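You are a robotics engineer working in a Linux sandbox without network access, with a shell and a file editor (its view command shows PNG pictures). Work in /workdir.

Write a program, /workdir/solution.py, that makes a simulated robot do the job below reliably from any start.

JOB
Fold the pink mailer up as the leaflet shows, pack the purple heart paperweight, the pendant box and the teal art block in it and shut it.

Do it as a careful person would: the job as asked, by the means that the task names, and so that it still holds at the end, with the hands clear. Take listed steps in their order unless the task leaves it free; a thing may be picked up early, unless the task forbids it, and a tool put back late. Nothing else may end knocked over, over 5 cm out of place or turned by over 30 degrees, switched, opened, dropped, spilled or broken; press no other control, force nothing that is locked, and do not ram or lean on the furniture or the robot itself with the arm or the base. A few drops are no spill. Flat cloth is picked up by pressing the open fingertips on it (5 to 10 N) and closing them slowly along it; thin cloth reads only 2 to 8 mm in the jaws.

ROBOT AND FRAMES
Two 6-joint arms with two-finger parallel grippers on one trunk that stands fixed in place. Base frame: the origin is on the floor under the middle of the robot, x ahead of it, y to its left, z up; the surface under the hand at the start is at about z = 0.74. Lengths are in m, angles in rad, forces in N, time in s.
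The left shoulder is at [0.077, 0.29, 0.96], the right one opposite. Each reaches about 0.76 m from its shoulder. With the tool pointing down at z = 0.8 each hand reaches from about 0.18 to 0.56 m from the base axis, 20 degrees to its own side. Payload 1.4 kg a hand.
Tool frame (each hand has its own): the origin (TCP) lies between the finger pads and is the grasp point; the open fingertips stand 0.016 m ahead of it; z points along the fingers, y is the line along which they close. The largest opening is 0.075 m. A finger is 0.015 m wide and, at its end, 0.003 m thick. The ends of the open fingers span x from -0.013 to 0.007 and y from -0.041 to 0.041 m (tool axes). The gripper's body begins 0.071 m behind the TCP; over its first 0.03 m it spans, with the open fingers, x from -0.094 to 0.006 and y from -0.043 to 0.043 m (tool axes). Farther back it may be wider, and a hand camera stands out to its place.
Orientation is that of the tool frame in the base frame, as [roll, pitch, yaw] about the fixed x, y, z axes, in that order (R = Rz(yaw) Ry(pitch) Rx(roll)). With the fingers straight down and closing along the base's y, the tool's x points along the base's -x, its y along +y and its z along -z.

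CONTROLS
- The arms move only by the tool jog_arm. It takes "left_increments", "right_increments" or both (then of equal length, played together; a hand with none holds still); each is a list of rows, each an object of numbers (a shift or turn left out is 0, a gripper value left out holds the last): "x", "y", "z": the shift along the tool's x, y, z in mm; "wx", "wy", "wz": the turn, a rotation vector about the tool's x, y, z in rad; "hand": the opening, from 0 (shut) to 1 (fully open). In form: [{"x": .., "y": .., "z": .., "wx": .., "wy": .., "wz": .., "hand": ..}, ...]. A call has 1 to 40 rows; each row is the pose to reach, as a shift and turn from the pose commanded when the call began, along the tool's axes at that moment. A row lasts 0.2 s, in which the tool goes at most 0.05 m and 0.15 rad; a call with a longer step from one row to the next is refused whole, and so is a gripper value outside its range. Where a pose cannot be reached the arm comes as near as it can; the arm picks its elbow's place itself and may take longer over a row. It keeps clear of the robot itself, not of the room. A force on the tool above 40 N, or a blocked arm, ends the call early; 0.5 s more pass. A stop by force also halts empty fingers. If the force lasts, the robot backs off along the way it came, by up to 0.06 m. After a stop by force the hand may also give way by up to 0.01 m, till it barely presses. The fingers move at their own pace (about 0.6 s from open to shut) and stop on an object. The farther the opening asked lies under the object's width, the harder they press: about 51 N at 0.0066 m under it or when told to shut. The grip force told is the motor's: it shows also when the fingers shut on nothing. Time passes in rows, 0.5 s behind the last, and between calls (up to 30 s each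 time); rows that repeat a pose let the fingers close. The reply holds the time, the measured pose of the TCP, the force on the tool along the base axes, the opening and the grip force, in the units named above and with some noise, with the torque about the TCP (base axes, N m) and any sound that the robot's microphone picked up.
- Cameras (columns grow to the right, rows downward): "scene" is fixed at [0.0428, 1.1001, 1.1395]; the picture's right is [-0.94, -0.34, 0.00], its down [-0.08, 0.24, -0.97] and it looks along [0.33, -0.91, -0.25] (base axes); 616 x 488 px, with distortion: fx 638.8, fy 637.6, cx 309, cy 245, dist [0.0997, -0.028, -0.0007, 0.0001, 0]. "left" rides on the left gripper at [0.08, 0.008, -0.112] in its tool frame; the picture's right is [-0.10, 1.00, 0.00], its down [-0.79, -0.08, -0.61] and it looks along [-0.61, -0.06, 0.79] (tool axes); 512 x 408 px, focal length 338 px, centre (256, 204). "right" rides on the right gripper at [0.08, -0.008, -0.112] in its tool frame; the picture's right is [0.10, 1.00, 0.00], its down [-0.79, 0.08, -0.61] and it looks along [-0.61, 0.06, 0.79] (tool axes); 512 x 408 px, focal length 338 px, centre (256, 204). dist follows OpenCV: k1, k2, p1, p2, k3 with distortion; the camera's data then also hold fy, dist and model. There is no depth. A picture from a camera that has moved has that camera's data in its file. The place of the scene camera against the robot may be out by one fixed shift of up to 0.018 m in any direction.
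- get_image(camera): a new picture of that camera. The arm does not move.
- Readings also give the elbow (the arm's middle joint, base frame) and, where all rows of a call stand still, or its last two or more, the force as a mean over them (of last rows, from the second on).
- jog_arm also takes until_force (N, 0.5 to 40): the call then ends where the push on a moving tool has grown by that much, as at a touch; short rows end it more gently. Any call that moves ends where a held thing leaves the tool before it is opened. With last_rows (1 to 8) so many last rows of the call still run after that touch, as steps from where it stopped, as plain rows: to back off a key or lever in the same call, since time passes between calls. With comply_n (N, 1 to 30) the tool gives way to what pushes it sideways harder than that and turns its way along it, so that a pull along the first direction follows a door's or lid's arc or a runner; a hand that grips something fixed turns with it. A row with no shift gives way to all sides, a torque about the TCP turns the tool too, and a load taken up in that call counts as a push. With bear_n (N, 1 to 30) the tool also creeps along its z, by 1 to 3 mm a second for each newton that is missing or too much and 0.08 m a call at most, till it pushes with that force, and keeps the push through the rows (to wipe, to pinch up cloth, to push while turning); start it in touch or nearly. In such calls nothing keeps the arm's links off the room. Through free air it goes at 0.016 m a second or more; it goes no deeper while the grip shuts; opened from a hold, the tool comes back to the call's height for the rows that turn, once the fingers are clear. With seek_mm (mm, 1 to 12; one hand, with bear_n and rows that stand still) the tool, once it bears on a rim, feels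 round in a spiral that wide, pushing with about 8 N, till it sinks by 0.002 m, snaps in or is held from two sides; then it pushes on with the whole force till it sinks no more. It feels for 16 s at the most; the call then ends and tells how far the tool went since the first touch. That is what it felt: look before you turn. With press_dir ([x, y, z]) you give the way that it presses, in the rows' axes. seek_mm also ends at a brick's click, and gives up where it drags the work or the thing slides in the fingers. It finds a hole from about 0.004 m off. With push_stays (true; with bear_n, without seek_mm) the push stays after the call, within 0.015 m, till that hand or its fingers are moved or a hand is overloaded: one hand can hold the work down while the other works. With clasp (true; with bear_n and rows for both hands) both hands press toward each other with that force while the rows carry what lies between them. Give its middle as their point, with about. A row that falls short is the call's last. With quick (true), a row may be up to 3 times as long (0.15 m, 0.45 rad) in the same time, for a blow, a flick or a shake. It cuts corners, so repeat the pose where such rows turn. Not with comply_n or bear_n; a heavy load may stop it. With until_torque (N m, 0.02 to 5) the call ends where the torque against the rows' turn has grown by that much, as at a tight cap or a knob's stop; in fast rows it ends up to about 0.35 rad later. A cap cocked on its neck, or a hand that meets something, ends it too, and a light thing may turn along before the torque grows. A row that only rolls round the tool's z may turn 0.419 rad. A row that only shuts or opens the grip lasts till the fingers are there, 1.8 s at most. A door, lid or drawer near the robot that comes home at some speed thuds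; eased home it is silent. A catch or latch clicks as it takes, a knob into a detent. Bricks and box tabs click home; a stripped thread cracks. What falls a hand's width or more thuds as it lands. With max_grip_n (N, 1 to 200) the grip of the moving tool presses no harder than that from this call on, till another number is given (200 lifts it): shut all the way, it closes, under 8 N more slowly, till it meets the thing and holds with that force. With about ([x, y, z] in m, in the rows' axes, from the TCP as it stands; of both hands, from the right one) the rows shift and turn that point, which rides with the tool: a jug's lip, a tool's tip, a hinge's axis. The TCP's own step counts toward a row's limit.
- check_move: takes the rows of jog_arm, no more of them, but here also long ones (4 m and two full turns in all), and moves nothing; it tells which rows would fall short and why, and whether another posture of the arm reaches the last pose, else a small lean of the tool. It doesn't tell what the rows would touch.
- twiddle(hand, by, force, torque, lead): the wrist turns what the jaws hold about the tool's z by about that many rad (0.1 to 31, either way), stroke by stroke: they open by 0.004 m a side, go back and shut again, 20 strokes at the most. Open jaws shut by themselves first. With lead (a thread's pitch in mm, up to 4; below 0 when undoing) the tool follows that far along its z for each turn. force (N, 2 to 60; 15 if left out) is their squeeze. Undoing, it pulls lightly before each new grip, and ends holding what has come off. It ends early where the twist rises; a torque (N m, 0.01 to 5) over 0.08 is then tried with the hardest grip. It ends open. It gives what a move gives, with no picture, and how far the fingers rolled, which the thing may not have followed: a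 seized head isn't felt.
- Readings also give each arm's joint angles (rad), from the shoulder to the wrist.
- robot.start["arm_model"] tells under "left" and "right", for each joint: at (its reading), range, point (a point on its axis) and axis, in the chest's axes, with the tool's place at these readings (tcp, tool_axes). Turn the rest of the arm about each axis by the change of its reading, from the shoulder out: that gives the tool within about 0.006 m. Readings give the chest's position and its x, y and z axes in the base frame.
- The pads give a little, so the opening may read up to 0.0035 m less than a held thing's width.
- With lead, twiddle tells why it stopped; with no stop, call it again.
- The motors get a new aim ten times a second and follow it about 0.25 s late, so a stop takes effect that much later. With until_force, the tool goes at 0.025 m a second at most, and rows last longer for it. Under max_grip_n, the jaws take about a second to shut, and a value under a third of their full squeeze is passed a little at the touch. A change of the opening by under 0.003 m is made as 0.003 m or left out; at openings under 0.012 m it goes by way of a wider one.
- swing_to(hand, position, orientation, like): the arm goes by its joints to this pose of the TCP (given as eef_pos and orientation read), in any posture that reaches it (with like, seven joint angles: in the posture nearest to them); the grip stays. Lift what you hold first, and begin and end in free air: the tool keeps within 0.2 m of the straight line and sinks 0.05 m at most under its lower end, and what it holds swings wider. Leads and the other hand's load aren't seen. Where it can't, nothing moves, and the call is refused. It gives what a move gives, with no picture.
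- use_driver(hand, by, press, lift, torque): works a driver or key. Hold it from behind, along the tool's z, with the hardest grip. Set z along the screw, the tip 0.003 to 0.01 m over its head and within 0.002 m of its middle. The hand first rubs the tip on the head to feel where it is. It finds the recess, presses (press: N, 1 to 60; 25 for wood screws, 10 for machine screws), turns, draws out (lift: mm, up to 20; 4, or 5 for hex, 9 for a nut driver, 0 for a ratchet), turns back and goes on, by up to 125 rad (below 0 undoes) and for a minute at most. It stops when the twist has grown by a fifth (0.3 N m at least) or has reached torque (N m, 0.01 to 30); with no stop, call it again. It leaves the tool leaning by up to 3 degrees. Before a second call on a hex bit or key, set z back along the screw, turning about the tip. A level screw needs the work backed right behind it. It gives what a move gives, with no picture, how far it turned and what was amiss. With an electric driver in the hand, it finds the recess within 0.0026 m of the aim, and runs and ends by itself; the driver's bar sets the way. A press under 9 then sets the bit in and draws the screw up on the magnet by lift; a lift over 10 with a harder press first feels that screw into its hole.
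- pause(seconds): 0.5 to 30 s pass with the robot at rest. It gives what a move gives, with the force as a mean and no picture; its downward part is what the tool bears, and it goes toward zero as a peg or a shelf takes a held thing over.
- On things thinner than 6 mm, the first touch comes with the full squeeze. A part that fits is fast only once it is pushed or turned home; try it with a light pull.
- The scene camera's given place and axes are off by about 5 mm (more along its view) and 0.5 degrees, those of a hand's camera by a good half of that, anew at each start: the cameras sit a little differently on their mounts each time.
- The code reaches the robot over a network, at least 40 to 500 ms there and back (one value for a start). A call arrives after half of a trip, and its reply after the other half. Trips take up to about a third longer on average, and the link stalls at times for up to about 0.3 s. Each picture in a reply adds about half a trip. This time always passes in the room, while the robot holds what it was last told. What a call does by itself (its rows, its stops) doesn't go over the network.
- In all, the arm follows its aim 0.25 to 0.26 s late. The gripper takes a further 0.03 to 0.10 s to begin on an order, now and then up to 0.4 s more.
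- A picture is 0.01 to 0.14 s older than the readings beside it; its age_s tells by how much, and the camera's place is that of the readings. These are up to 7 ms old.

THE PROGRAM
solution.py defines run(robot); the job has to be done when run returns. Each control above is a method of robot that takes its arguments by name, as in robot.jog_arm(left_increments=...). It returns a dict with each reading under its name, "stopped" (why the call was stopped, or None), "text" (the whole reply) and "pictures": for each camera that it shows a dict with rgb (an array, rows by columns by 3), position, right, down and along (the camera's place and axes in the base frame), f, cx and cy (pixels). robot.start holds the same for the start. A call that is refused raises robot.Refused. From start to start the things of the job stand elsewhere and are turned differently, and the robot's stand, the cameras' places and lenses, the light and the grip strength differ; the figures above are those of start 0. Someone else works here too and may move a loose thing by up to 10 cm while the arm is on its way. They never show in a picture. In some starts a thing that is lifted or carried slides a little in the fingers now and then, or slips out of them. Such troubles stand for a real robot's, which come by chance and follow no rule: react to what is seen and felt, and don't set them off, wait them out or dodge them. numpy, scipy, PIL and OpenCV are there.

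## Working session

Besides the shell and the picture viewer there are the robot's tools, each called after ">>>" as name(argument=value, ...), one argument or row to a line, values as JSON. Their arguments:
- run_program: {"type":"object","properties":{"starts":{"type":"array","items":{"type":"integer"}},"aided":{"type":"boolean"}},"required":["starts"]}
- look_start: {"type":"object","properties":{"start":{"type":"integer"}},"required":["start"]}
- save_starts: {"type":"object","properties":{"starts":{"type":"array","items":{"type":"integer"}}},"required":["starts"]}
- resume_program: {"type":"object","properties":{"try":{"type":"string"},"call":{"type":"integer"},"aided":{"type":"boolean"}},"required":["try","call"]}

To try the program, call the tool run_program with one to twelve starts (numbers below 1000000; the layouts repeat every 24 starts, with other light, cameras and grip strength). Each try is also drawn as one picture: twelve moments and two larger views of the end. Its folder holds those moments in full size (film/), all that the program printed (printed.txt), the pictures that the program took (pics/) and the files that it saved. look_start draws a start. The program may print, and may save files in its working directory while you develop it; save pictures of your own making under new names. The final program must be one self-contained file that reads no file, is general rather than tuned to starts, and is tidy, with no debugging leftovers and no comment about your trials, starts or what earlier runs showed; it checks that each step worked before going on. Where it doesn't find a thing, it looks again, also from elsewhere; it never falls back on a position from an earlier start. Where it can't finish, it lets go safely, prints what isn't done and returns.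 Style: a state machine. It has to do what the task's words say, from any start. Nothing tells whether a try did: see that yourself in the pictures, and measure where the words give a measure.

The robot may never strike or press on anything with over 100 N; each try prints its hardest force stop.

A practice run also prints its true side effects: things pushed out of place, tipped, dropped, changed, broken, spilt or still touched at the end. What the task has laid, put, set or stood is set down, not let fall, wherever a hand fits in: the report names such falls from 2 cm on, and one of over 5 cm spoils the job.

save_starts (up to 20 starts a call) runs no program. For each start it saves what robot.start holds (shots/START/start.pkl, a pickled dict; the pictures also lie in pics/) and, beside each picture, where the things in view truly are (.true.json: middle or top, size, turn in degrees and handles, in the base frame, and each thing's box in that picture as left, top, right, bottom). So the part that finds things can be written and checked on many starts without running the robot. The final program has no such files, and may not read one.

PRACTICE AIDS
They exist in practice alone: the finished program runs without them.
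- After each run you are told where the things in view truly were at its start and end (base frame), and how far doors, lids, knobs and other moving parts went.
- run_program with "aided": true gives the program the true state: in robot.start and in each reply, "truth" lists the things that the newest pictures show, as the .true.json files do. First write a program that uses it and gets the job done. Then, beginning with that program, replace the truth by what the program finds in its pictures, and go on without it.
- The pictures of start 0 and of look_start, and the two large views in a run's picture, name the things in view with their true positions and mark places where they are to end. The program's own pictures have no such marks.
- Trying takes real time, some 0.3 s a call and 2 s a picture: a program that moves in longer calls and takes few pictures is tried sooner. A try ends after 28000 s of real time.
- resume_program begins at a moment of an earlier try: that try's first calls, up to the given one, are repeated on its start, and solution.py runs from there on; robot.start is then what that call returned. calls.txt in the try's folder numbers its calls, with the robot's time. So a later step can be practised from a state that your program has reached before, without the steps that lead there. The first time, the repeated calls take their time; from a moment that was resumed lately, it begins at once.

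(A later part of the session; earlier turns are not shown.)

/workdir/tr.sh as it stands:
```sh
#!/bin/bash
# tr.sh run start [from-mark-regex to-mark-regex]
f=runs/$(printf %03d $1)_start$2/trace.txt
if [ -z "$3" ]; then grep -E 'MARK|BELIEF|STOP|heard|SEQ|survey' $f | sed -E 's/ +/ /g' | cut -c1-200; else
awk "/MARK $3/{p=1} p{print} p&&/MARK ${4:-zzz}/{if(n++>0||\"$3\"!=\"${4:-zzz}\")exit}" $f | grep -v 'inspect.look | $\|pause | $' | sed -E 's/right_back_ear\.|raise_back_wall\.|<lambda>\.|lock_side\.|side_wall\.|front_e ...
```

```bash
cd /workdir && ./tr.sh 73 3 roll_right_side1 roll_right_side2 | grep -v 'swing | $' | sed -n '12,60p' | cut -c1-130; ./tr.sh 73 3 | tail -n 22 | cut -c1-150
```

```text
 293 576 hold_back_wall.turn_back_wall | B=91 M=404,7,-92,t0 |l [-84 24 34] d[ 1 -1 -1] g2.0/58 F5
 294 581 roll | |r [238 -12 15] d[1 0 0] g0.0/44 F2
 295 582 roll | oL=6 beL=88 M=407,9,-91,t6 |l [-92 24 34] d[-3 -1 -1] g2.0/58 F2
 296 584 roll | M=408,9,-91,t6 |r [198 -12 16] d[1 0 1] g0.0/44 F2
 297 585 roll | oR=9 tR=5 iR=4 oL=1 M=406,9,-91,t0 |l [-87 23 34] d[-2 -2 0] g2.0/58 F8
 298 588 roll | oR=74 tR=22 iR=7 M=406,8,-91,t0 |r [ 94 -14 107] d[ 2 -2 -3] g0.0/44 F1
 299 593 roll | feR=91 oR=90 tR=79 iR=89 beR=90 M=406,9,-91,t0 |r [80 -7 21] d[-4 5 4] g18.4/3 F6
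 300 594 seat.squeeze | feR=90 tR=69 iR=111 beL=90 M=404,10,-92,t1 |r [ 82 -12 24] d[ 0 0 -2] g8.5/58 F5
 302 598 seat | M=404,10,-93,t1 |r [ 83 -13 23] d[-1 -1 -3] g9.2/9 F4
 303 600 seat | tR=75 iR=105 M=403,10,-93,t0 |r [ 83 -12 11] d[-1 0 2] g9.2/6 F8
 304 601 seat.free | |r [ 83 -12 11] d[0 0 0] g9.2/6 F1
 305 602 seat.free.grip | |r [ 82 -12 11] d[-1 -1 1] g29.2/0 F1
 306 604 seat.free | |r [ 83 -43 74] d[0 1 1] g29.2/0 F2
 307 608 borne_on | |r [131 -35 131] d[1 0 0] g20.4/0 F2
 308 609 borne_on.press | |r [ 86 -15 68] d[1 0 1] g20.4/0 F2
 309 611 borne_on.press | |r [111 -32 35] d[ 26 -17 -26] g20.4/0 F1
 310 612 borne_on.press | |r [125 -42 21] d[ 40 -27 -40] g20.4/0 F1
 312 616 borne_on | |r [135 -34 119] d[ 0 1 -2] g20.4/0 F2
 313 621 seat | |r [ 83 -16 28] d[ 1 -4 2] g40.5/0 F2
 314 622 seat.squeeze | |r [ 83 -15 28] d[ 1 -3 2] g8.5/58 F2
 316 626 seat | |r [ 84 -14 28] d[ 0 -2 2] g9.2/13 F4
 317 628 seat | tR=78 iR=102 |r [ 83 -11 15] d[-1 1 6] g9.2/12 F15
 318 629 seat.free | |r [ 82 -12 15] d[-1 0 1] g9.2/11 F1
 319 630 seat.free.grip | |r [ 82 -12 16] d[-1 -1 1] g29.2/0 F1
 320 632 seat.free | |r [ 81 -43 76] d[-2 1 0] g29.2/0 F1
 321 636 borne_on | |r [130 -34 131] d[0 1 0] g20.1/0 F2
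 322 637 borne_on.press | |r [ 85 -17 68] d[ 0 -2 1] g20.1/0 F2
 323 639 borne_on.press | |r [108 -31 35] d[ 23 -16 -26] g20.1/0 F1
 324 640 borne_on.press | |r [124 -43 21] d[ 39 -28 -40] g20.1/0 F0
 326 644 borne_on | tR=77 |r [135 -34 120] d[ 0 1 -1] g20.1/0 F2
 327 649 seat | |r [ 81 -14 25] d[-1 -2 -1] g40.1/0 F2
 328 650 seat.squeeze | M=403,11,-93,t0 |r [ 82 -14 26] d[ 0 -2 0] g8.5/58 F2
 330 654 seat | |r [ 82 -13 26] d[-2 -1 0] g9.5/6 F2
 331 656 seat | tR=79 |r [ 82 -11 13] d[-2 1 4] g9.5/7 F10
 332 658 seat.free | |r [ 81 -11 13] d[ 0 -1 1] g9.2/6 F1
 333 659 seat.free.grip | |r [ 81 -11 13] d[ 0 -1 1] g29.2/0 F1
 334 660 seat.free | |r [ 81 -45 76] d[-1 -2 1] g29.2/0 F2
 335 665 borne_on | |r [130 -35 131] d[0 0 0] g20.4/0 F2
 336 666 borne_on.press | |r [ 87 -19 70] d[ 2 -4 3] g20.4/0 F1
 337 668 borne_on.press | |r [110 -32 33] d[ 25 -17 -28] g20.4/0 F2
 338 669 borne_on.press | |r [125 -43 20] d[ 40 -28 -41] g20.4/0 F1
 340 673 borne_on | |r [135 -36 120] d[ 0 -1 -1] g20.4/0 F2
 341 678 seat | |r [ 83 -15 28] d[ 1 -3 2] g40.5/0 F1
 342 679 seat.free | |r [ 84 -16 28] d[ 1 -2 0] g40.5/0 F1
 343 680 seat.free | |r [ 81 -47 90] d[-2 -1 0] g40.5/0 F3
 344 684 rest | |r [175 -59 215] d[ 1 -1 0] g75.1/0 F1
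 345 685 free | B=89 M=404,10,-93,t1 |l [-87 24 36] d[ 0 -1 1] g2.0/58 F1
 346 686 free.grip | tR=77 B=81 M=401,10,-94,t0 |l [-87 24 36] d[ 0 -1 1] g22.1/0 F1
 347 687 free | |l [-85 -27 83] d[2 1 1] g22.1/0 F2
 # BELIEF [412. 10. -92.] front=86 back=38 front earR=5 back earR=78 tip=0 [[412, -359, 78], [609, 287, -156], [387, -451, 67]] cpu 4
MARK right_front_ear1 249
 # BELIEF [412. 14. -92.] back=38 front earR=97 back earR=82 tip=0 [[412, -359, 78], [609, 287, -156], [387, -451, 67]] cpu 4
MARK left_front_ear1 265
 # BELIEF [407. 6. -92.] back=37 back earR=80 tip=0 [[412, -359, 78], [609, 287, -156], [387, -451, 67]] cpu 4
MARK roll_right_side1 281
 # BELIEF [405. 10. -94.] back=82 back earR=100 topR=80 innerR=102 tip=0 [[412, -359, 78], [609, 287, -156], [387, -451, 67]] cpu 8
MARK roll_right_side2 351
 # BELIEF [402. 12. -95.] back=82 topR=81 innerR=98 front earL=85 tip=0 [[412, -359, 78], [609, 287, -156], [387, -451, 67]] cpu 8
MARK roll_left_side1 412
 421 846 lock_side.side_wall.roll | tR=74 iL=90 tL=78 oL=90 M=399,12,-96,t0 STOP stopped in row 19 (left hand): the held thing left the tool; the comm
 # BELIEF [ 368. 8. -102.] back=82 topR=81 innerR=98 front earL=73 outerL=5 topL=43 innerL=48 tip=0 [[412, -359, 78], [609, 287, -156], [387, -451, 67
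MARK slide_mailer_back1 475
 # BELIEF [414. -1. -90.] back=82 topR=81 innerR=98 front earL=73 outerL=5 topL=40 innerL=52 tip=0 [[412, -359, 78], [609, 287, -156], [387, -451, 67]
MARK roll_left_side2 487
 # BELIEF [417. -1. -90.] back=82 topR=81 innerR=98 front earL=73 outerL=6 topL=30 innerL=61 tip=0 [[412, -359, 78], [609, 287, -156], [387, -451, 67]
MARK roll_left_side3 501
 # BELIEF [417. -1. -91.] back=82 topR=81 innerR=98 front earL=70 back earL=38 outerL=6 topL=23 innerL=66 tip=0 [[412, -359, 78], [609, 287, -156], [3
MARK roll_left_side4 515
 # BELIEF [418. -2. -91.] back=82 topR=81 innerR=98 front earL=70 back earL=35 outerL=5 topL=18 innerL=72 tip=0 [[412, -359, 78], [609, 287, -156], [3
MARK end 535
SEQ find_mailer find_things_to_pack move_heart move_pendant move_teal slide_blank front left_back_ear back right_back_ear right_front_ear left_front_e
```

```bash
cd /workdir && ./tr.sh 73 7 move_heart1 find_things_to_pack2 | grep -v 'swing | $' | cut -c1-150; ./tr.sh 73 1 move_heart1 find_things_to_pack2 | grep -v 'swing | $' | cut -c1-150;  ./tr.sh 73 1 right_wing1 shut_lid2 | grep -v 'swing | $' | grep -E 'w[LR]=|lid=|tuck=|BELIEF|MARK|M=' | cut -c1-150
```

```text
MARK move_heart1 68
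 72 84 set_aside.reach_for | |l [-346 83 69] d[-1 1 1] g75.0/0 F1
 73 0 set_aside.reach_for.look | 
 74 87 set_aside.carry | |l [-315 77 5] d[0 0 1] g75.0/0 F1
 75 89 set_aside.carry.grip | |l [-316 78 4] d[0 0 0] g47.0/41 F1
 76 92 set_aside.carry purp=(296, 252, 772, -165.0, 0) | 
 78 93 set_aside.carry.renew.swing | |l [-332 60 28] d[0 0 0] g46.7/41 F1
 79 94 set_aside.carry | 
 81 95 set_aside.carry.renew.swing | |l [-332 60 28] d[0 0 0] g46.7/41 F0
 82 97 withdraw.free | |r [ 226 -160 223] d[0 0 0] g75.0/0 F0
 83 98 withdraw.free | |l [-332 60 28] d[0 0 0] g46.7/41 F0
 84 99 withdraw.free purp=(272, 265, 836, -164.0, 0) | |l [-353 42 92] d[ 0 1 -1] g46.7/41 F2
 85 101 withdraw | |r [ 225 -160 223] d[0 0 0] g75.0/0 F0
 87 104 withdraw purp=(271, 266, 963, -164.0, 0) | |l [-354 41 219] d[-1 0 -1] g46.7/41 F1
 88 105 withdraw.park.swing.swing purp=(262, 372, 968, -135.0, 24) | 
 89 108 inspect.rest | |r [ 69 -19 215] d[ 2 -1 0] g75.0/0 F0
 90 110 inspect.rest purp=(231, 351, 748, -91.0, 0) | |l [-247 86 216] d[-2 -1 1] g74.7/0 F2
 # BELIEF [338. -95. -71.] tip=0 [None, [505, 222, 79], [303, -313, 38]] cpu 2
MARK find_things_to_pack2 92
MARK move_heart1 72
 76 86 set_aside.reach_for | |l [-260 -148 69] d[-1 -1 1] g75.1/0 F1
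 77 0 set_aside.reach_for.look | 
 78 89 set_aside.carry purp=(348, 186, 748, 160.0, 0) | |l [-234 -133 4] d[-1 -1 0] g75.1/0 F2
 79 92 set_aside.carry.grip | |l [-235 -133 3] d[-1 -1 -1] g0.0/25 F0
 80 94 set_aside.carry.release.grip purp=(348, 183, 748, 160.0, 0) | |l [-235 -129 4] d[-2 4 0] g74.8/0 F2
 81 95 set_aside.carry.release | |l [-245 -140 32] d[-1 -1 0] g74.8/0 F1
 82 97 set_aside.carry.release | |l [-271 -160 104] d[-1 -3 -1] g74.8/0 F1
 83 98 withdraw.free | |r [ 364 -171 224] d[-1 0 0] g75.1/0 F0
 84 99 withdraw.free | |l [-272 -161 104] d[ 0 -1 0] g74.8/0 F2
 85 101 withdraw.free | |l [-296 -178 169] d[-1 -2 1] g74.8/0 F1
 86 102 withdraw | |r [ 364 -171 224] d[-1 0 0] g75.1/0 F1
 88 104 withdraw | |l [-295 -178 220] d[ 0 -1 1] g74.8/0 F1
 90 108 inspect.rest | |r [ 162 -112 215] d[0 0 0] g75.1/0 F2
 91 111 inspect.rest | |l [-167 -151 217] d[-1 0 2] g74.8/0 F2
 # BELIEF [472. -20. -97.] tip=0 [None, [624, 164, 4], [362, -283, -148]] cpu 2
MARK find_things_to_pack2 93
MARK right_wing1 518
 527 1046 wing | wR=60 |r [ 90 28 117] d[0 1 0] g2.3/31 F2
 528 1048 wing.let_go.grip | wR=53 |r [ 91 27 117] d[1 0 0] g22.3/0 F1
 531 1055 wing | lid=-2 wR=134 |r [ 49 35 105] d[ 1 -4 1] g36.5/0 F3
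 532 1056 wing | lid=0 wR=154 |r [ 49 42 106] d[ 1 -3 1] g19.4/2 F2
 533 1060 wing.pause | tR=79 wR=172
 534 1062 wing | wR=141 |r [ 49 37 104] d[ 1 -2 -1] g36.5/0 F1
 535 1064 wing | wR=98 |r [131 40 104] d[ 1 1 -1] g36.5/0 F1
 537 1068 borne_on | M=418,6,-95,t0 |l [-132 -35 117] d[ 3 0 -4] g40.0/0 F1
 # BELIEF [419. 10. -94.] front=86 front earR=97 back earR=86 wingR=97 front earL=95 wingL=-4 tip=0 [[401, 48, -98, 'P'], [448, -15, -2, 'P'], [398, -
MARK left_wing1 541
 545 1088 borne_on.press | M=418,7,-95,t0 |r [ 82 -17 66] d[-3 -2 5] g38.9/0 F22
 549 1098 wing.pinch.grip | wL=-4 |l [-104 53 118] d[-1 1 1] g2.3/31 F1
 550 1104 wing pend=(442, -16, 751, 174.0, 0) | wL=61 M=419,8,-95,t0 |l [-91 28 118] d[-1 1 1] g2.3/31 F1
 551 1105 wing.let_go.grip purp=(398, 49, 751, -141.0, 0) | wL=52 |l [-91 27 117] d[-1 -1 0] g22.3/0 F1
 554 1112 wing purp=(402, 49, 751, -143.0, 0) pend=(444, -16, 751, 173.0, 0) teal=(399, -16, 751, 173.0, 0) | wL=134 M=422,8,-97,t0 |l [-50 41 102] d[
 555 1115 wing | wL=172 lid=4 |l [-49 50 104] d[-1 4 -1] g8.1/1 F4
 556 1118 wing.pause purp=(400, 48, 751, -141.0, 0) | lid=2 M=420,8,-96,t0
 557 1120 wing | wL=138 lid=0 M=420,8,-95,t0 |l [-49 40 101] d[-1 0 -3] g36.2/0 F2
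 558 1122 wing | wL=99 |l [-132 37 104] d[-2 -2 -1] g36.2/0 F2
 # BELIEF [422. 12. -95.] front=86 front earR=97 back earR=86 wingR=98 front earL=95 wingL=100 tip=0 [[401, 48, -98, 'P'], [448, -15, -2, 'P'], [398, 
MARK tuck_flap1 564
 569 1152 crease_tuck.pinch | tR=81 iR=98 M=420,9,-95,t0 |l [-58 46 223] d[ 0 0 -2] g38.9/0 F4
 572 1161 crease_tuck | B=85 lid=-25 tuck=110 M=421,9,-96,t0 |l [-22 80 151] d[ 3 -1 7] g2.3/31 F4
 573 1172 crease_tuck.pause purp=(402, 49, 751, -142.0, 0) | M=422,8,-96,t0
 574 1175 crease_tuck purp=(400, 50, 751, -141.0, 0) | tR=83 iR=96 lid=4 tuck=70 M=421,9,-96,t0 |l [-24 15 166] d[1 1 0] g2.3/31 F2
 575 1176 crease_tuck.let_go.grip | lid=-2 tuck=67 |l [-24 15 166] d[1 1 0] g24.4/0 F1
 576 1177 crease_tuck.let_go | B=91 tuck=65 |l [-58 -21 173] d[ 0 1 -3] g24.4/0 F1
 # BELIEF [423. 14. -95.] front=86 tuck=60 front earR=97 back earR=86 wingR=98 front earL=95 wingL=104 tip=0 [[401, 48, -98, 'P'], [448, -15, -2, 'P']
MARK shut_lid1 582
 584 1198 borne_on.press pend=(444, -14, 751, 174.0, 0) | M=421,10,-95,t0 |r [81 -7 69] d[-4 1 2] g66.4/0 F1
 # BELIEF [423. 13. -95.] front=86 tuck=59 front earR=97 back earR=86 wingR=98 front earL=95 wingL=104 tip=0 [[401, 48, -98, 'P'], [448, -15, -2, 'P']
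MARK shut_lid2 597
```

```bash
cd /workdir && wc -l s/*.py && cat s/fold.py
```

```text
  170 s/arm.py
   88 s/calib.py
  114 s/card.py
  263 s/fold.py
  144 s/hand.py
  122 s/items.py
  135 s/job.py
  111 s/kin.py
   75 s/lid.py
  225 s/pack.py
   36 s/rest.py
  126 s/track.py
  149 s/vision.py
 1758 total


def tip_on(name, mailer, x, y, off, angles):
    """The point that lies `off` outside a panel at (x, y) of the flat blank (mm), in the mailer's frame."""
    return apply(mailer.panel(name, angles), mm(x, y, -off))


class Flap:
    """A flap of the blank that is lifted from the table by the side of the shut fingers at its edge."""

    def __init__(self, hand, crease, inward, length, closing, aside):
        self.hand, self.crease, self.inward, self.length, self.closing, self.aside = hand, crease, inward, length, closing, aside
        self.on = TIP + [0, np.sign(closing @ inward) * .0015, 0]

    def along(self, angle):
        """From the flap's edge to its crease."""
        return self.inward * np.cos(angle * DEG) - UP * np.sin(angle * DEG)

    def edge(self, angle):
        return self.crease - self.length * self.along(angle)

    def pose(self, point, forward, aside):
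        return hand_pose(point, forward * self.inward - UP + aside * self.aside, self.closing, self.on)

    def pry(self, preload, top=28):
        """Lift the flat flap a little way by friction, so that it keeps a bend; tell whether the finger kept its edge."""
        def at(angle, outside=0., height=0.):
            return self.pose(self.edge(angle) - outside * self.inward + height * UP, -np.tan((2 + .62 * angle) * DEG), .3)

        hand = self.hand
        hand.go(at(0, .005, .03), at(0, .005, .006), gap=0)
        hand.follow([at(0, .005, z) for z in (.003, 0, 0)], pushes=np.outer([0, 0, -6], UP))
        height = hand.where(self.on)[2]
        hand.follow([at(0, d, height) for d in (.005, .002, 0, 0, 0)], pushes=np.outer([0, .3, .6, 1, 1], preload * self.inward) - 5 * UP)
        for angles in np.split(np.linspace(0, top, 9)[1:], [5]):
            hand.follow([at(a, 0, height) for a in angles], pushes=[preload * self.along(a) + 1.5 * UP for a in angles])
            kept = (hand.where(self.on) - self.edge(angles[-1])) @ self.inward < .013
            if not kept:
                break
            hand.rig.pause(4)
        hand.go(hand.goal, at(0, .012, .03))
        return kept

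    def fold(self, first, top, preload):
        """Fold the flap from where it stands to well past upright, and hold it there till the crease has set."""
        overlap = min(.012, self.edge(first)[2] - .001)

        def at(angle, away=(0, 0, 0)):
            over = np.clip((angle - 80) / 25, 0, 1)
            face = self.edge(angle) + .011 * self.along(angle) + .003 * self.along(angle + 90)
            point = (self.edge(angle) - overlap * UP) * (1 - over) + face * over
            return self.pose(point + away, np.interp(angle, [10, 50, 130], [0, .2, .3]), np.interp(angle, [35, 110], [.3, .85]))

        def push(angle):
            return preload * np.clip((70 - angle) / 35, 0, 1) * self.along(angle) + (2.5 + 2 * (angle > 135)) * self.along(angle - 90)

        outside = -(.008 + first * .0002) * self.inward
        self.hand.go(at(first, outside + .04 * UP), at(first, outside), gap=0)
        self.hand.follow([at(first, outside / 2)] + [at(first)] * 3, pushes=np.outer([0, .4, .8, 1], preload * self.inward))
        angles = sweep(first, top, 6)[1:]
        self.hand.follow([at(a) for a in angles], pushes=[push(a) for a in angles])
        self.hand.rig.pause(10)
        self.hand.go(*[at(a) for a in sweep(top, 80, 10)], at(80, -.015 * self.inward + .03 * UP))


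class Folder:
    """The moves that fold the mailer. One hand always holds it while the other works."""

    def __init__(self, rig, mailer):
        self.rig, self.mailer = rig, mailer
        self.left, self.right = (Hand(rig, side, mailer) for side in SIDES)

    def other(self, hand):
        return self.left if hand is self.right else self.right

    def hold_down(self, x, y, aside, back=0., force=19):
        self.right.press(hand_pose(mm(x, y, 3), lean([-1, -back, 0], 42), -Y), force, aside)

    def leave_floor(self):
        self.right.go(shift(mm(20, 0, 60)) @ self.right.goal, shift(mm(110, -35, 110)) @ self.right.goal)

    def stand_up(self, name, flap, preload):
        first = self.mailer.angles[name]
        if first > 9 or any(flap.pry(preload) for _ in range(3)):
            flap.fold(max(first, 12), 158, .7 * preload)
        self.leave_floor()

    def front_wall(self):
        self.hold_down(12, 26, -5 * Y, .4)
        self.stand_up('front', Flap(self.left, mm(-48, -51.5, 0), Y, .0585, Y, X), 9)

    def handle(self):
        """Stand the left back ear up, as a handle for the back wall."""
        self.hold_down(60, 75, -3 * X)
        self.stand_up('back earL', Flap(self.left, mm(-85, 75, 0), X, .0463, -X, .6 * Y), 7)

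    def on_handle(self, back):
        point = tip_on('back earL', self.mailer, -111, 85, -1.5, {'back': back, 'back earL': 90})
        return hand_pose(point, lean(Y, back + self.wrist_lead), -X)

    def turn_back_wall(self, angle, down=6):
        angles = sweep(self.mailer.angles['back'], angle, 5)
        self.left.follow([self.on_handle(a) for a in [*angles, angle]], pushes=-down * UP)
        self.mailer.angles['back'] = angle

    def hold_back_wall(self):
        """Take the back wall by its ear and turn it as far towards upright as the wrist goes; tell where it will spring back to."""
        first = self.mailer.angles['back']
        self.wrist_lead = max(13 - 1.3 * first, -43)
        self.left.pinch(self.on_handle(first), approach=.035)
        self.turn_back_wall(min(91, 53 - self.wrist_lead))
        return .6 * self.mailer.angles['back'] - 7

    def drop_back_wall(self, angle):
        self.turn_back_wall(angle + 2, 0)
        self.left.let_go(back=.035)
        self.mailer.angles['back'] = angle

    def ratchet(self):
        """Work the back wall up in strokes: each starts from where the last one sprang back to."""
        while self.mailer.angles['back'] < 38:
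            sprung = self.hold_back_wall()
            self.rig.pause(7)
            self.drop_back_wall(sprung)

    def raise_back_wall(self):
        self.hold_down(30, 0, (0, 0, 0), force=10)
        self.ratchet()
        self.left.free()
        self.leave_floor()

    def on_front_wall(self, hand, angle):
        pointing = [-hand.sign * np.sin(40 * DEG), np.cos(40 * DEG), 0]
        return self.mailer.panel('front', {'front': angle}) @ hand_pose(mm(hand.sign * 45, -90, 1.5), pointing, -hand.sign * UP)

    def hold_front_wall(self, hand, down=7):
        hand.pinch(self.on_front_wall(hand, self.mailer.angles['front']))
        hand.follow([self.on_front_wall(hand, 90)] * 2, pushes=-down * UP)
        self.mailer.angles['front'] = 90

    def carry_home(self):
        """Take the mailer by its front wall and slide it back to the work place."""
        def awkwardness(hand):
            short = hand.arm.solve(self.mailer.frame @ drawn_back(self.on_front_wall(hand, 90), .06), hand.arm.chain.at)[1]
            return short + .01 * hand.sign * self.mailer.place[1]

        hand = min(self.left, self.right, key=awkwardness)
        self.hold_front_wall(hand, 0)
        hand.go(inv(self.mailer.frame) @ on_table(*WORK_PLACE) @ hand.goal, speed=.05)
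        hand.free()
        self.mailer.place = WORK_PLACE.copy()

    def ear(self, hand, wall, top=172):
        """Fold an ear in with the shut fingers, from outside. The back wall, which nothing holds, sways with the push."""
        name, h = f'{wall} ear{hand.tag}', hand.sign
        heading = [-h, .2, 0]

        def at(angle, away=(0, 0, 0)):
            back = np.interp(angle, [-20, 70, 165], [self.mailer.angles['back'], 75, 65])
            point = tip_on(name, self.mailer, h * 116, 86.5 if wall == 'back' else -86.5, 5.5, {name: angle, 'back': back})
            return hand_pose(point + mm(*away), lean(heading, 38), np.cross(UP, heading))

        self.hold_front_wall(self.other(hand))
        first, wide = min(self.mailer.angles[name] - 28, 55), -14 * (wall == 'front')
        hand.go(at(first, (h * 50, wide - 15, 60)), at(first, (h * 35, wide, 0)), gap=0)
        hand.follow(hand.line(at(first, (0, wide, 0)), at(first)) + [at(a) for a in sweep(first, top, 10)] + [at(top)])
        self.rig.pause(10)
        hand.go(at(120), at(95), at(95, (h * 30, 0, 50)))
        hand.rest()
        self.other(hand).free()

    @contextmanager
    def borne_on(self, hand, gap=.04, y=-15):
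        """Bear on the top of a side wall meanwhile."""
        T = hand_pose(mm(hand.sign * 85, y, 61), lean(-hand.sign * X, 55), -hand.sign * Y)
        hand.go(shift(mm(hand.sign * 45, -20, 70)) @ T, gap=gap)
        hand.press(T, 19, gap=gap)
        yield
        hand.go(T, shift(mm(hand.sign * 5, 0, 15)) @ T, shift(mm(hand.sign * 50, -20, 60)) @ T)

    def astride(self, hand, z, x=85., y=-12, tilt=27):
        return hand_pose(mm(hand.sign * x, y, z), lean(Y, tilt), -X)

    def on_roll(self, hand, outer, curl, tilt, gap, off):
        """The finger that leads the side flap, `off` outside it near its edge."""
        h, tag = hand.sign, hand.tag
        point = tip_on('inner' + tag, self.mailer, h * 196.5, -12, off, {'outer' + tag: outer, 'top' + tag: curl / 2, 'inner' + tag: curl / 2})
        turn = rot(Y * h * tilt * DEG)
        return hand_pose(point, turn @ lean(Y, 27), turn @ -X, TIP + [0, h * gap / 2, 0])

    def roll(self, hand):
        """Roll a side wall over the ears. The other hand, which holds the mailer, tips it so that a finger gets under the flap."""
        holder, h = self.other(hand), hand.sign
        held = holder.goal
        tipped = hinge(mm(-h * 88, 0, 0), Y, -h * 7 * DEG) @ held
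        under = self.on_roll(hand, 15, 0, 45, 0, 14)
        hand.go(shift(mm(h * 40, 0, 60)) @ under, shift(mm(h * 40, 0, 0)) @ under, gap=0)
        holder.go(tipped, speed=.05)
        hand.go(under, speed=.08)
        holder.follow([blend(tipped, held, .5), held, held], pushes=np.outer([0, -3, -8], UP))
        hand.follow([self.on_roll(hand, a, 0, 45, 0, 2 + 14 * np.tan(max(0, 55 - a) * DEG)) for a in np.linspace(15, 90, 12)])
        curls = np.r_[10:171:10, 175, 175]
        gaps = np.interp(curls, [0, 20, 80, 110, 140, 160, 175], [0, 0, .07, .065, .045, .03, .018])
        with suppress(Slipped):  # the inner wall may snap in ahead of the finger
            hand.follow([self.on_roll(hand, 90, c, np.interp(c, [0, 100, 130], [45, 8, 0]), g, 1) for c, g in zip(curls, gaps)], gaps)
        self.mailer.angles |= {name + hand.tag: 90 for name in ('outer', 'top', 'inner')}

    def reroll(self, hand):
        """Gather a side wall that has sprung half open between the open fingers."""
        h = hand.sign

        def at(x, z, tilt, gap):
            turn = rot(Y * h * tilt * DEG)
            return hand_pose(mm(h * x, -12, z), turn @ lean(Y, 27), turn @ -X, TIP - [0, h * gap / 2, 0])

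        hand.go(at(160, 100, 32, FULL_GAP), at(150, 30, 32, FULL_GAP), gap=FULL_GAP)
        hand.go(at(90, 33, 32, FULL_GAP), speed=.06)
        steps = np.linspace(0, 3, 18)
        gaps = np.interp(steps, [0, 1, 2, 3], [FULL_GAP, .046, .038, .018])
        with suppress(Slipped):
            hand.follow([at(90, np.interp(s, [2, 3], [33, 22]), np.interp(s, [1, 2], [32, 0]), gap) for s, gap in zip(steps, gaps)], gaps)

    def seat(self, hand, clicks):
        """Squeeze the roll till its tab is over the slot, stroke the inner wall down with a light grip, and press the tab home."""
        for force in (6, 9, 5):
            with suppress(Failure):
                self.squeeze(hand)
                for _ in range(3):
                    hand.follow([self.astride(hand, 26, 84)] * 3, max_grip_n=force)
                    if hand.arm.squeeze < force + 4:
                        break
                hand.follow([self.astride(hand, z, 84) for z in (23, 20, 16, 12, 9, 9)], pushes=-4 * UP, until_force=22)
            hand.free()
            if self.rig.clicks == clicks:
                with self.borne_on(hand, .02):
                    self.rig.pause(1)
            if self.rig.clicks > clicks:
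                return
            hand.go(drawn_back(self.astride(hand, 26, 82), .07), self.astride(hand, 26, 82), gap=.04)
        hand.free()

    def squeeze(self, hand):
        for _ in range(3):
            hand.follow([self.astride(hand, 26, 82)] * 4, 0., max_grip_n=200)
            self.rig.pause(1.5)
            if hand.arm.gap < .012:
                return
        raise Failure('the side wall does not close up')

    def side_wall(self, hand):
        clicks = self.rig.clicks
        if hand is self.right:
            self.ratchet()
            self.hold_back_wall()
        else:
            self.right.pinch(self.astride(self.right, 36, y=10, tilt=47))
        if self.mailer.angles['outer' + hand.tag] < 25:
            self.roll(hand)
        else:
            self.reroll(hand)
        self.seat(hand, clicks)
        hand.rest()
        self.other(hand).free()
```

```bash
cd /workdir && cat s/job.py s/arm.py
```

```text
# What a state does, how to tell that it is done, which parts of the mailer it may bend and to which angles it should bring them.
State = namedtuple('State', 'name act done parts hoped tries', defaults=(None, (), {}, 4))
EARS = ('back earL', 'back earR', 'front earL', 'front earR')


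class Job:
    """The state machine. After each state both cameras inspect the work, and what they show decides the next state."""

    def __init__(self, robot):
        self.rig, self.mailer, self.items = Rig(robot), Mailer(WORK_PLACE), make_items()
        self.folder, self.packer = Closer(self.rig, self.mailer), Packer(self.rig, self.mailer, self.items)
        self.hands = self.folder.right, self.folder.left
        self.tries, self.clicked, self.calibrated = Counter(), set(), False
        self.plan = self.make_plan()

    def make_plan(self):
        """The steps of the leaflet that are still to do, in their order."""
        folder, left, right = self.folder, self.folder.left, self.folder.right

        def past(crease, angle):
            return lambda: self.mailer.angles[crease] > angle

        def ear(hand, wall):
            name = f'{wall} ear{hand.tag}'
            return State(f'fold the {hand.side} {wall} ear in', lambda: folder.ear(hand, wall), past(name, 72), ('back', 'front') + EARS, {name: 90})

        def side_wall(hand, parts):
            return State(f'roll the {hand.side} side wall over', lambda: self.lock_side(hand), lambda: self.is_locked(hand), parts, rolled(hand.tag))

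        def pack(item):
            return State(f'pack the {item.name}', lambda: self.packer.pack(item), lambda: item.packed, tries=6)

        def wing(hand):
            name = 'wing' + hand.tag
            return State(f'fold the {hand.side} wing in', lambda: folder.wing(hand), past(name, 83), ('lid', 'wingR', 'wingL'), {name: 99})

        return [State('stand the front wall up', folder.front_wall, past('front', 74), ('front',), {'front': 84}),
                State('fold the left back ear in', folder.handle, past('back earL', 74), ('back earL', 'back', 'front'), {'back earL': 100}),
                State('stand the back wall up', folder.raise_back_wall, past('back', 32), ('tipped', 'back earL', 'front'), {'back': 42}),
                ear(right, 'back'), ear(right, 'front'), ear(left, 'front'),
                side_wall(right, ('back', 'sideR', 'front') + EARS), side_wall(left, ('sideL', 'front earL', 'back earL')),
                *map(pack, self.items), wing(right), wing(left),
                State('fold the tuck flap', folder.crease_tuck, past('tuck', 45), ('lid', 'wingR', 'wingL'), {'tuck': 65}),
                State('shut the lid', folder.shut, past('lid', 84), ('lid',), {'lid': 90, 'tuck': 90})]

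    def calibrate(self):
        self.mailer.place = Survey(self.rig).run()
        self.calibrated = True

    def lock_side(self, hand):
        clicks = self.rig.clicks
        try:
            self.folder.side_wall(hand)
        finally:
            if self.rig.clicks > clicks:
                self.clicked.add(hand.tag)

    def is_locked(self, hand):
        """A rolled wall counts as locked once its tab was heard to click, or once it has stayed put through two tries."""
        outer, top, inner = (self.mailer.angles[name + hand.tag] for name in ('outer', 'top', 'inner'))
        return outer > 78 and top + inner > 155 and (hand.tag in self.clicked or self.tries[f'roll the {hand.side} side wall over'] > 1)

    def next_state(self):
        """Whatever has to be put right first, else the next step of the plan; None when all is done."""
        while self.plan and self.plan[0].done():
            self.plan.pop(0)
        if not self.plan:
            return None
        if not self.calibrated:
            return State('find the mailer', self.calibrate, tries=3)
        if self.packer.lost() or not self.packer.table.any():
            return State('find the things to pack', self.packer.search, tries=14)
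        for item in self.items * (not self.mailer.is_box):
            name = f'move the {item.name} out of the way'
            if self.packer.in_the_way(item) or not self.tries[name] and not self.packer.packing_move(item, item.frame):
                return State(name, lambda: self.packer.set_aside(item), tries=6)
        shift, turn = np.linalg.norm(self.mailer.astray[:2]), abs(self.mailer.astray[2])
        if self.mailer.angles['front'] < 30 and (shift > .014 or turn > 5 * DEG):
            return State('slide the blank to the work place', lambda: drag(self.rig, self.mailer), tries=10)
        if self.mailer.angles['front'] > 60 and (shift > .025 or turn > 9 * DEG) and self.mailer.angles['lid'] < 40:
            return State('slide the mailer back to the work place', self.folder.carry_home, None, self.plan[0].parts, tries=6)
        return self.plan[0]

    def withdraw(self):
        """Let go of whatever the hands hold, and take them clear of the work."""
        for hand in self.hands:
            with suppress(Failure):
                hand.free()
        for hand in self.hands:
            with suppress(Failure):
                hand.go(shift(max(.22 - hand.where()[2], 0) * UP) @ hand.goal)
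            with suppress(Failure):
                hand.park()

    def inspect(self, state):
        """Look at the work from both sides, and note where the mailer, its flaps and the things are."""
        for hand in self.hands:
            try:
                hand.rest()
            except Failure:
                self.withdraw()
                for hand in self.hands:
                    hand.swing(inv(self.mailer.frame) @ rest_pose(hand.sign))
        views = [hand.look() for hand in self.hands]
        vars(self.mailer).update(vars(track(views, self.mailer, state.parts, state.hoped)))
        for item in self.items:
            if not item.packed:
                item.find(views, self.mailer, .62)

    def step(self, state):
        self.tries[state.name] += 1
        try:
            state.act()
        except Failure as failure:
            print(f'Trying to {state.name}: {failure}')
            self.withdraw()
        if self.calibrated:
            self.inspect(state)

    def run(self):
        try:
            while state := self.next_state():
                if self.tries[state.name] >= state.tries:
                    raise Failure(f'could not {state.name}')
                self.step(state)
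            print('The mailer is folded, packed and shut.')
        except Failure as failure:
            self.withdraw()
            print(f'Stopped: {failure}. Not done:', '; '.join(state.name for state in self.plan))


def run(robot):
    Job(robot).run()


TABLE = 0.74
DOWN = np.diag([-1., 1., -1.])
MOUNT = {'left': pose(rot([-.49651, -.54713, 1.60107]), [.0801, .0078, -.1115]),
         'right': pose(rot([-.53319, -.48349, 1.41522]), [.0801, -.0078, -.1108])}


class Failure(Exception):
    """A step could not be done."""


class Slipped(Failure):
    """What the fingers held has left them."""


class Arm:
    """One arm with the errors of its joints, base and camera mount."""
    SAG = np.array([0, .04, .03, .58, .7, 0]) * DEG
    MASS = np.array([1.25, .85, .46, .35, .55])
    STIFFNESS = np.array([300., 280., 200., 16., 14., 9.])
    SPREAD = np.r_[np.array([.5, .5, .6, 4, 1.8, 1.8]) * DEG,
                   [.7 * DEG, .7 * DEG, .3 * DEG], [.012, .018, .005],
                   [.5 * DEG] * 3, [.0035] * 3]

    def __init__(self, start, side):
        self.side = side
        self.chain = Chain(start, side)
        self.error = np.zeros(18)
        self.cast = colour_cast(start['pictures'][side])
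        self.q = self.chain.at.copy()
        self.aim_q = self.q.copy()
        self.aim = read_pose(start, side)
        self.hand = 1.
        self.read(start)
        self.goal = self.tool()

    def read(self, reply):
        self.q = self.chain.ik(read_pose(reply, self.side), np.array(reply[self.side + '_joint angles'])[Chain.USED])[0]
        self.gap, self.squeeze = reply[self.side + '_finger_gap'], reply[self.side + '_finger_force']
        self.force = np.array(reply.get(self.side + '_mean force', reply[self.side + '_force']))

    def sag(self, q):
        T, points, axes = self.chain.frames(q)
        centres = np.vstack([(points[1:5] + points[2:]) / 2, apply(T, [-.044, 0, -.095])])
        torque = np.zeros(6)
        for j in range(1, 5):
            lever = self.MASS[j - 1:] @ (centres[j - 1:] - points[j])
            torque[j] = 9.81 * (axes[j, 1] * lever[0] - axes[j, 0] * lever[1])
        return self.SAG * torque

    def base(self, error):
        shoulder = self.chain.point[1]
        R = rot(error[6:9])
        return pose(R, shoulder - R @ shoulder + error[9:12])

    def tool(self, q=None, error=None, sag=None):
        """True pose of the tool at these joint readings."""
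        q = self.q if q is None else q
        error = self.error if error is None else error
        sag = self.sag(q) if sag is None else sag
        return self.base(error) @ self.chain.fk(q + error[:6] + sag)

    def mount(self, error=None):
        error = self.error if error is None else error
        return MOUNT[self.side] @ pose(rot(error[12:15]), error[15:18])

    def solve(self, goal, q=None):
        """Joint readings at which the tool truly has this pose, and by how much (m) it falls short."""
        q = self.aim_q if q is None else q
        shift = self.error[:6] + self.sag(q)
        for _ in range(2):
            q = self.chain.ik(inv(self.base(self.error)) @ goal, q, shift)[0]
            shift = self.error[:6] + self.sag(q)
        got = self.tool(q)
        return q, np.linalg.norm(got[:3, 3] - goal[:3, 3]) + .1 * np.linalg.norm(rotvec(got[:3, :3].T @ goal[:3, :3]))

    def give(self, q, push):
        """How far the joints give way when the fingertips push with this force."""
        T, points, axes = self.chain.frames(q)
        return np.cross(axes, apply(T, [0, 0, .016]) - points) @ push * (1 / self.STIFFNESS + self.SAG)

    def loaded(self):
        """True pose of the tool, with what the links give under the present push."""
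        return self.tool(self.q + (self.q - self.aim_q) * self.SAG * self.STIFFNESS)


class Rig:
    """Both arms, moved in true poses."""

    def __init__(self, robot):
        self.robot = robot
        self.arms = {side: Arm(robot.start, side) for side in SIDES}
        self.clicks = 0

    def __getitem__(self, side):
        return self.arms[side]

    def take(self, reply):
        """Note what a reply tells. A call that ends early resets both commanded poses."""
        trouble = reply['stopped'] or next((line for line in reply['text'].splitlines() if 'out of reach' in line), None)
        self.clicks += any('heard' in line and 'click' in line for line in reply['text'].splitlines())
        for arm in self.arms.values():
            arm.read(reply)
            if trouble:
                arm.aim, arm.aim_q, arm.goal = arm.chain.fk(arm.q), arm.q, arm.tool()
        return trouble

    def pause(self, seconds):
        self.take(self.robot.pause(seconds=seconds))

    def swing(self, side, q):
        """Move through free air to these joints; this also renews the commanded pose."""
        arm = self[side]
        T = arm.chain.fk(q)
        try:
            reply = self.robot.swing_to(hand=side, position=T[:3, 3].tolist(), like=np.insert(q, 2, 0).tolist(),
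                                        orientation=Rot.from_matrix(T[:3, :3]).as_euler('xyz').tolist())
        except self.robot.Refused as refusal:
            raise Failure(str(refusal))
        arm.aim, arm.aim_q, arm.goal = T, np.array(q), arm.tool(q)
        trouble = self.take(reply)
        if trouble:
            raise Failure(trouble)

    def renew(self):
        """After a stop the commanded poses are known only roughly: command the present ones."""
        for side, arm in self.arms.items():
            with suppress(Failure):
                self.swing(side, arm.q)

    def shortened(self, rows):
        """The same rows, equal in number for both arms, with the long ones cut up."""
        result, last = {side: [] for side in rows}, {side: self[side].aim_q for side in rows}
        for k in range(max(len(steps) for steps in rows.values())):
            goals = {side: steps[min(k, len(steps) - 1)] for side, steps in rows.items()}
            parts = 1
            for side, (q, _, _) in goals.items():
                fk = self[side].chain.fk
                step = inv(fk(last[side])) @ fk(last[side] + (q - last[side]) / 10)
                parts = max(parts, 1 + int(10 * max(np.linalg.norm(step[:3, 3]) / .04, np.linalg.norm(rotvec(step[:3, :3])) / .125)))
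            for side, (q, hand, goal) in goals.items():
                result[side] += [(last[side] + (q - last[side]) * (n + 1) / parts, hand, goal) for n in range(parts)]
                last[side] = q
        return result

    def play(self, rows, **options):
        """Play rows of (joints, opening, true pose) for one or both arms."""
        rows = self.shortened(rows)
        for first in range(0, len(next(iter(rows.values()))), 40):
            call = {}
            for side, steps in rows.items():
                back = inv(self[side].aim)
                call[side + '_increments'] = []
                for q, hand, _ in steps[first:first + 40]:
                    step = back @ self[side].chain.fk(q)
                    values = np.r_[step[:3, 3] * 1000, rotvec(step[:3, :3]), hand]
                    call[side + '_increments'].append(dict(zip(('x', 'y', 'z', 'wx', 'wy', 'wz', 'hand'), values.tolist())))
            try:
                reply = self.robot.jog_arm(**call, **options)
            except self.robot.Refused as refusal:
                raise Failure(str(refusal))
            for side, steps in rows.items():
                arm = self[side]
                arm.aim_q, arm.hand, arm.goal = steps[first:first + 40][-1]
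                arm.aim = arm.chain.fk(arm.aim_q)
            trouble = self.take(reply)
            if trouble:
                self.renew()
                raise Slipped(trouble) if 'left the tool' in trouble else Failure(trouble)
```

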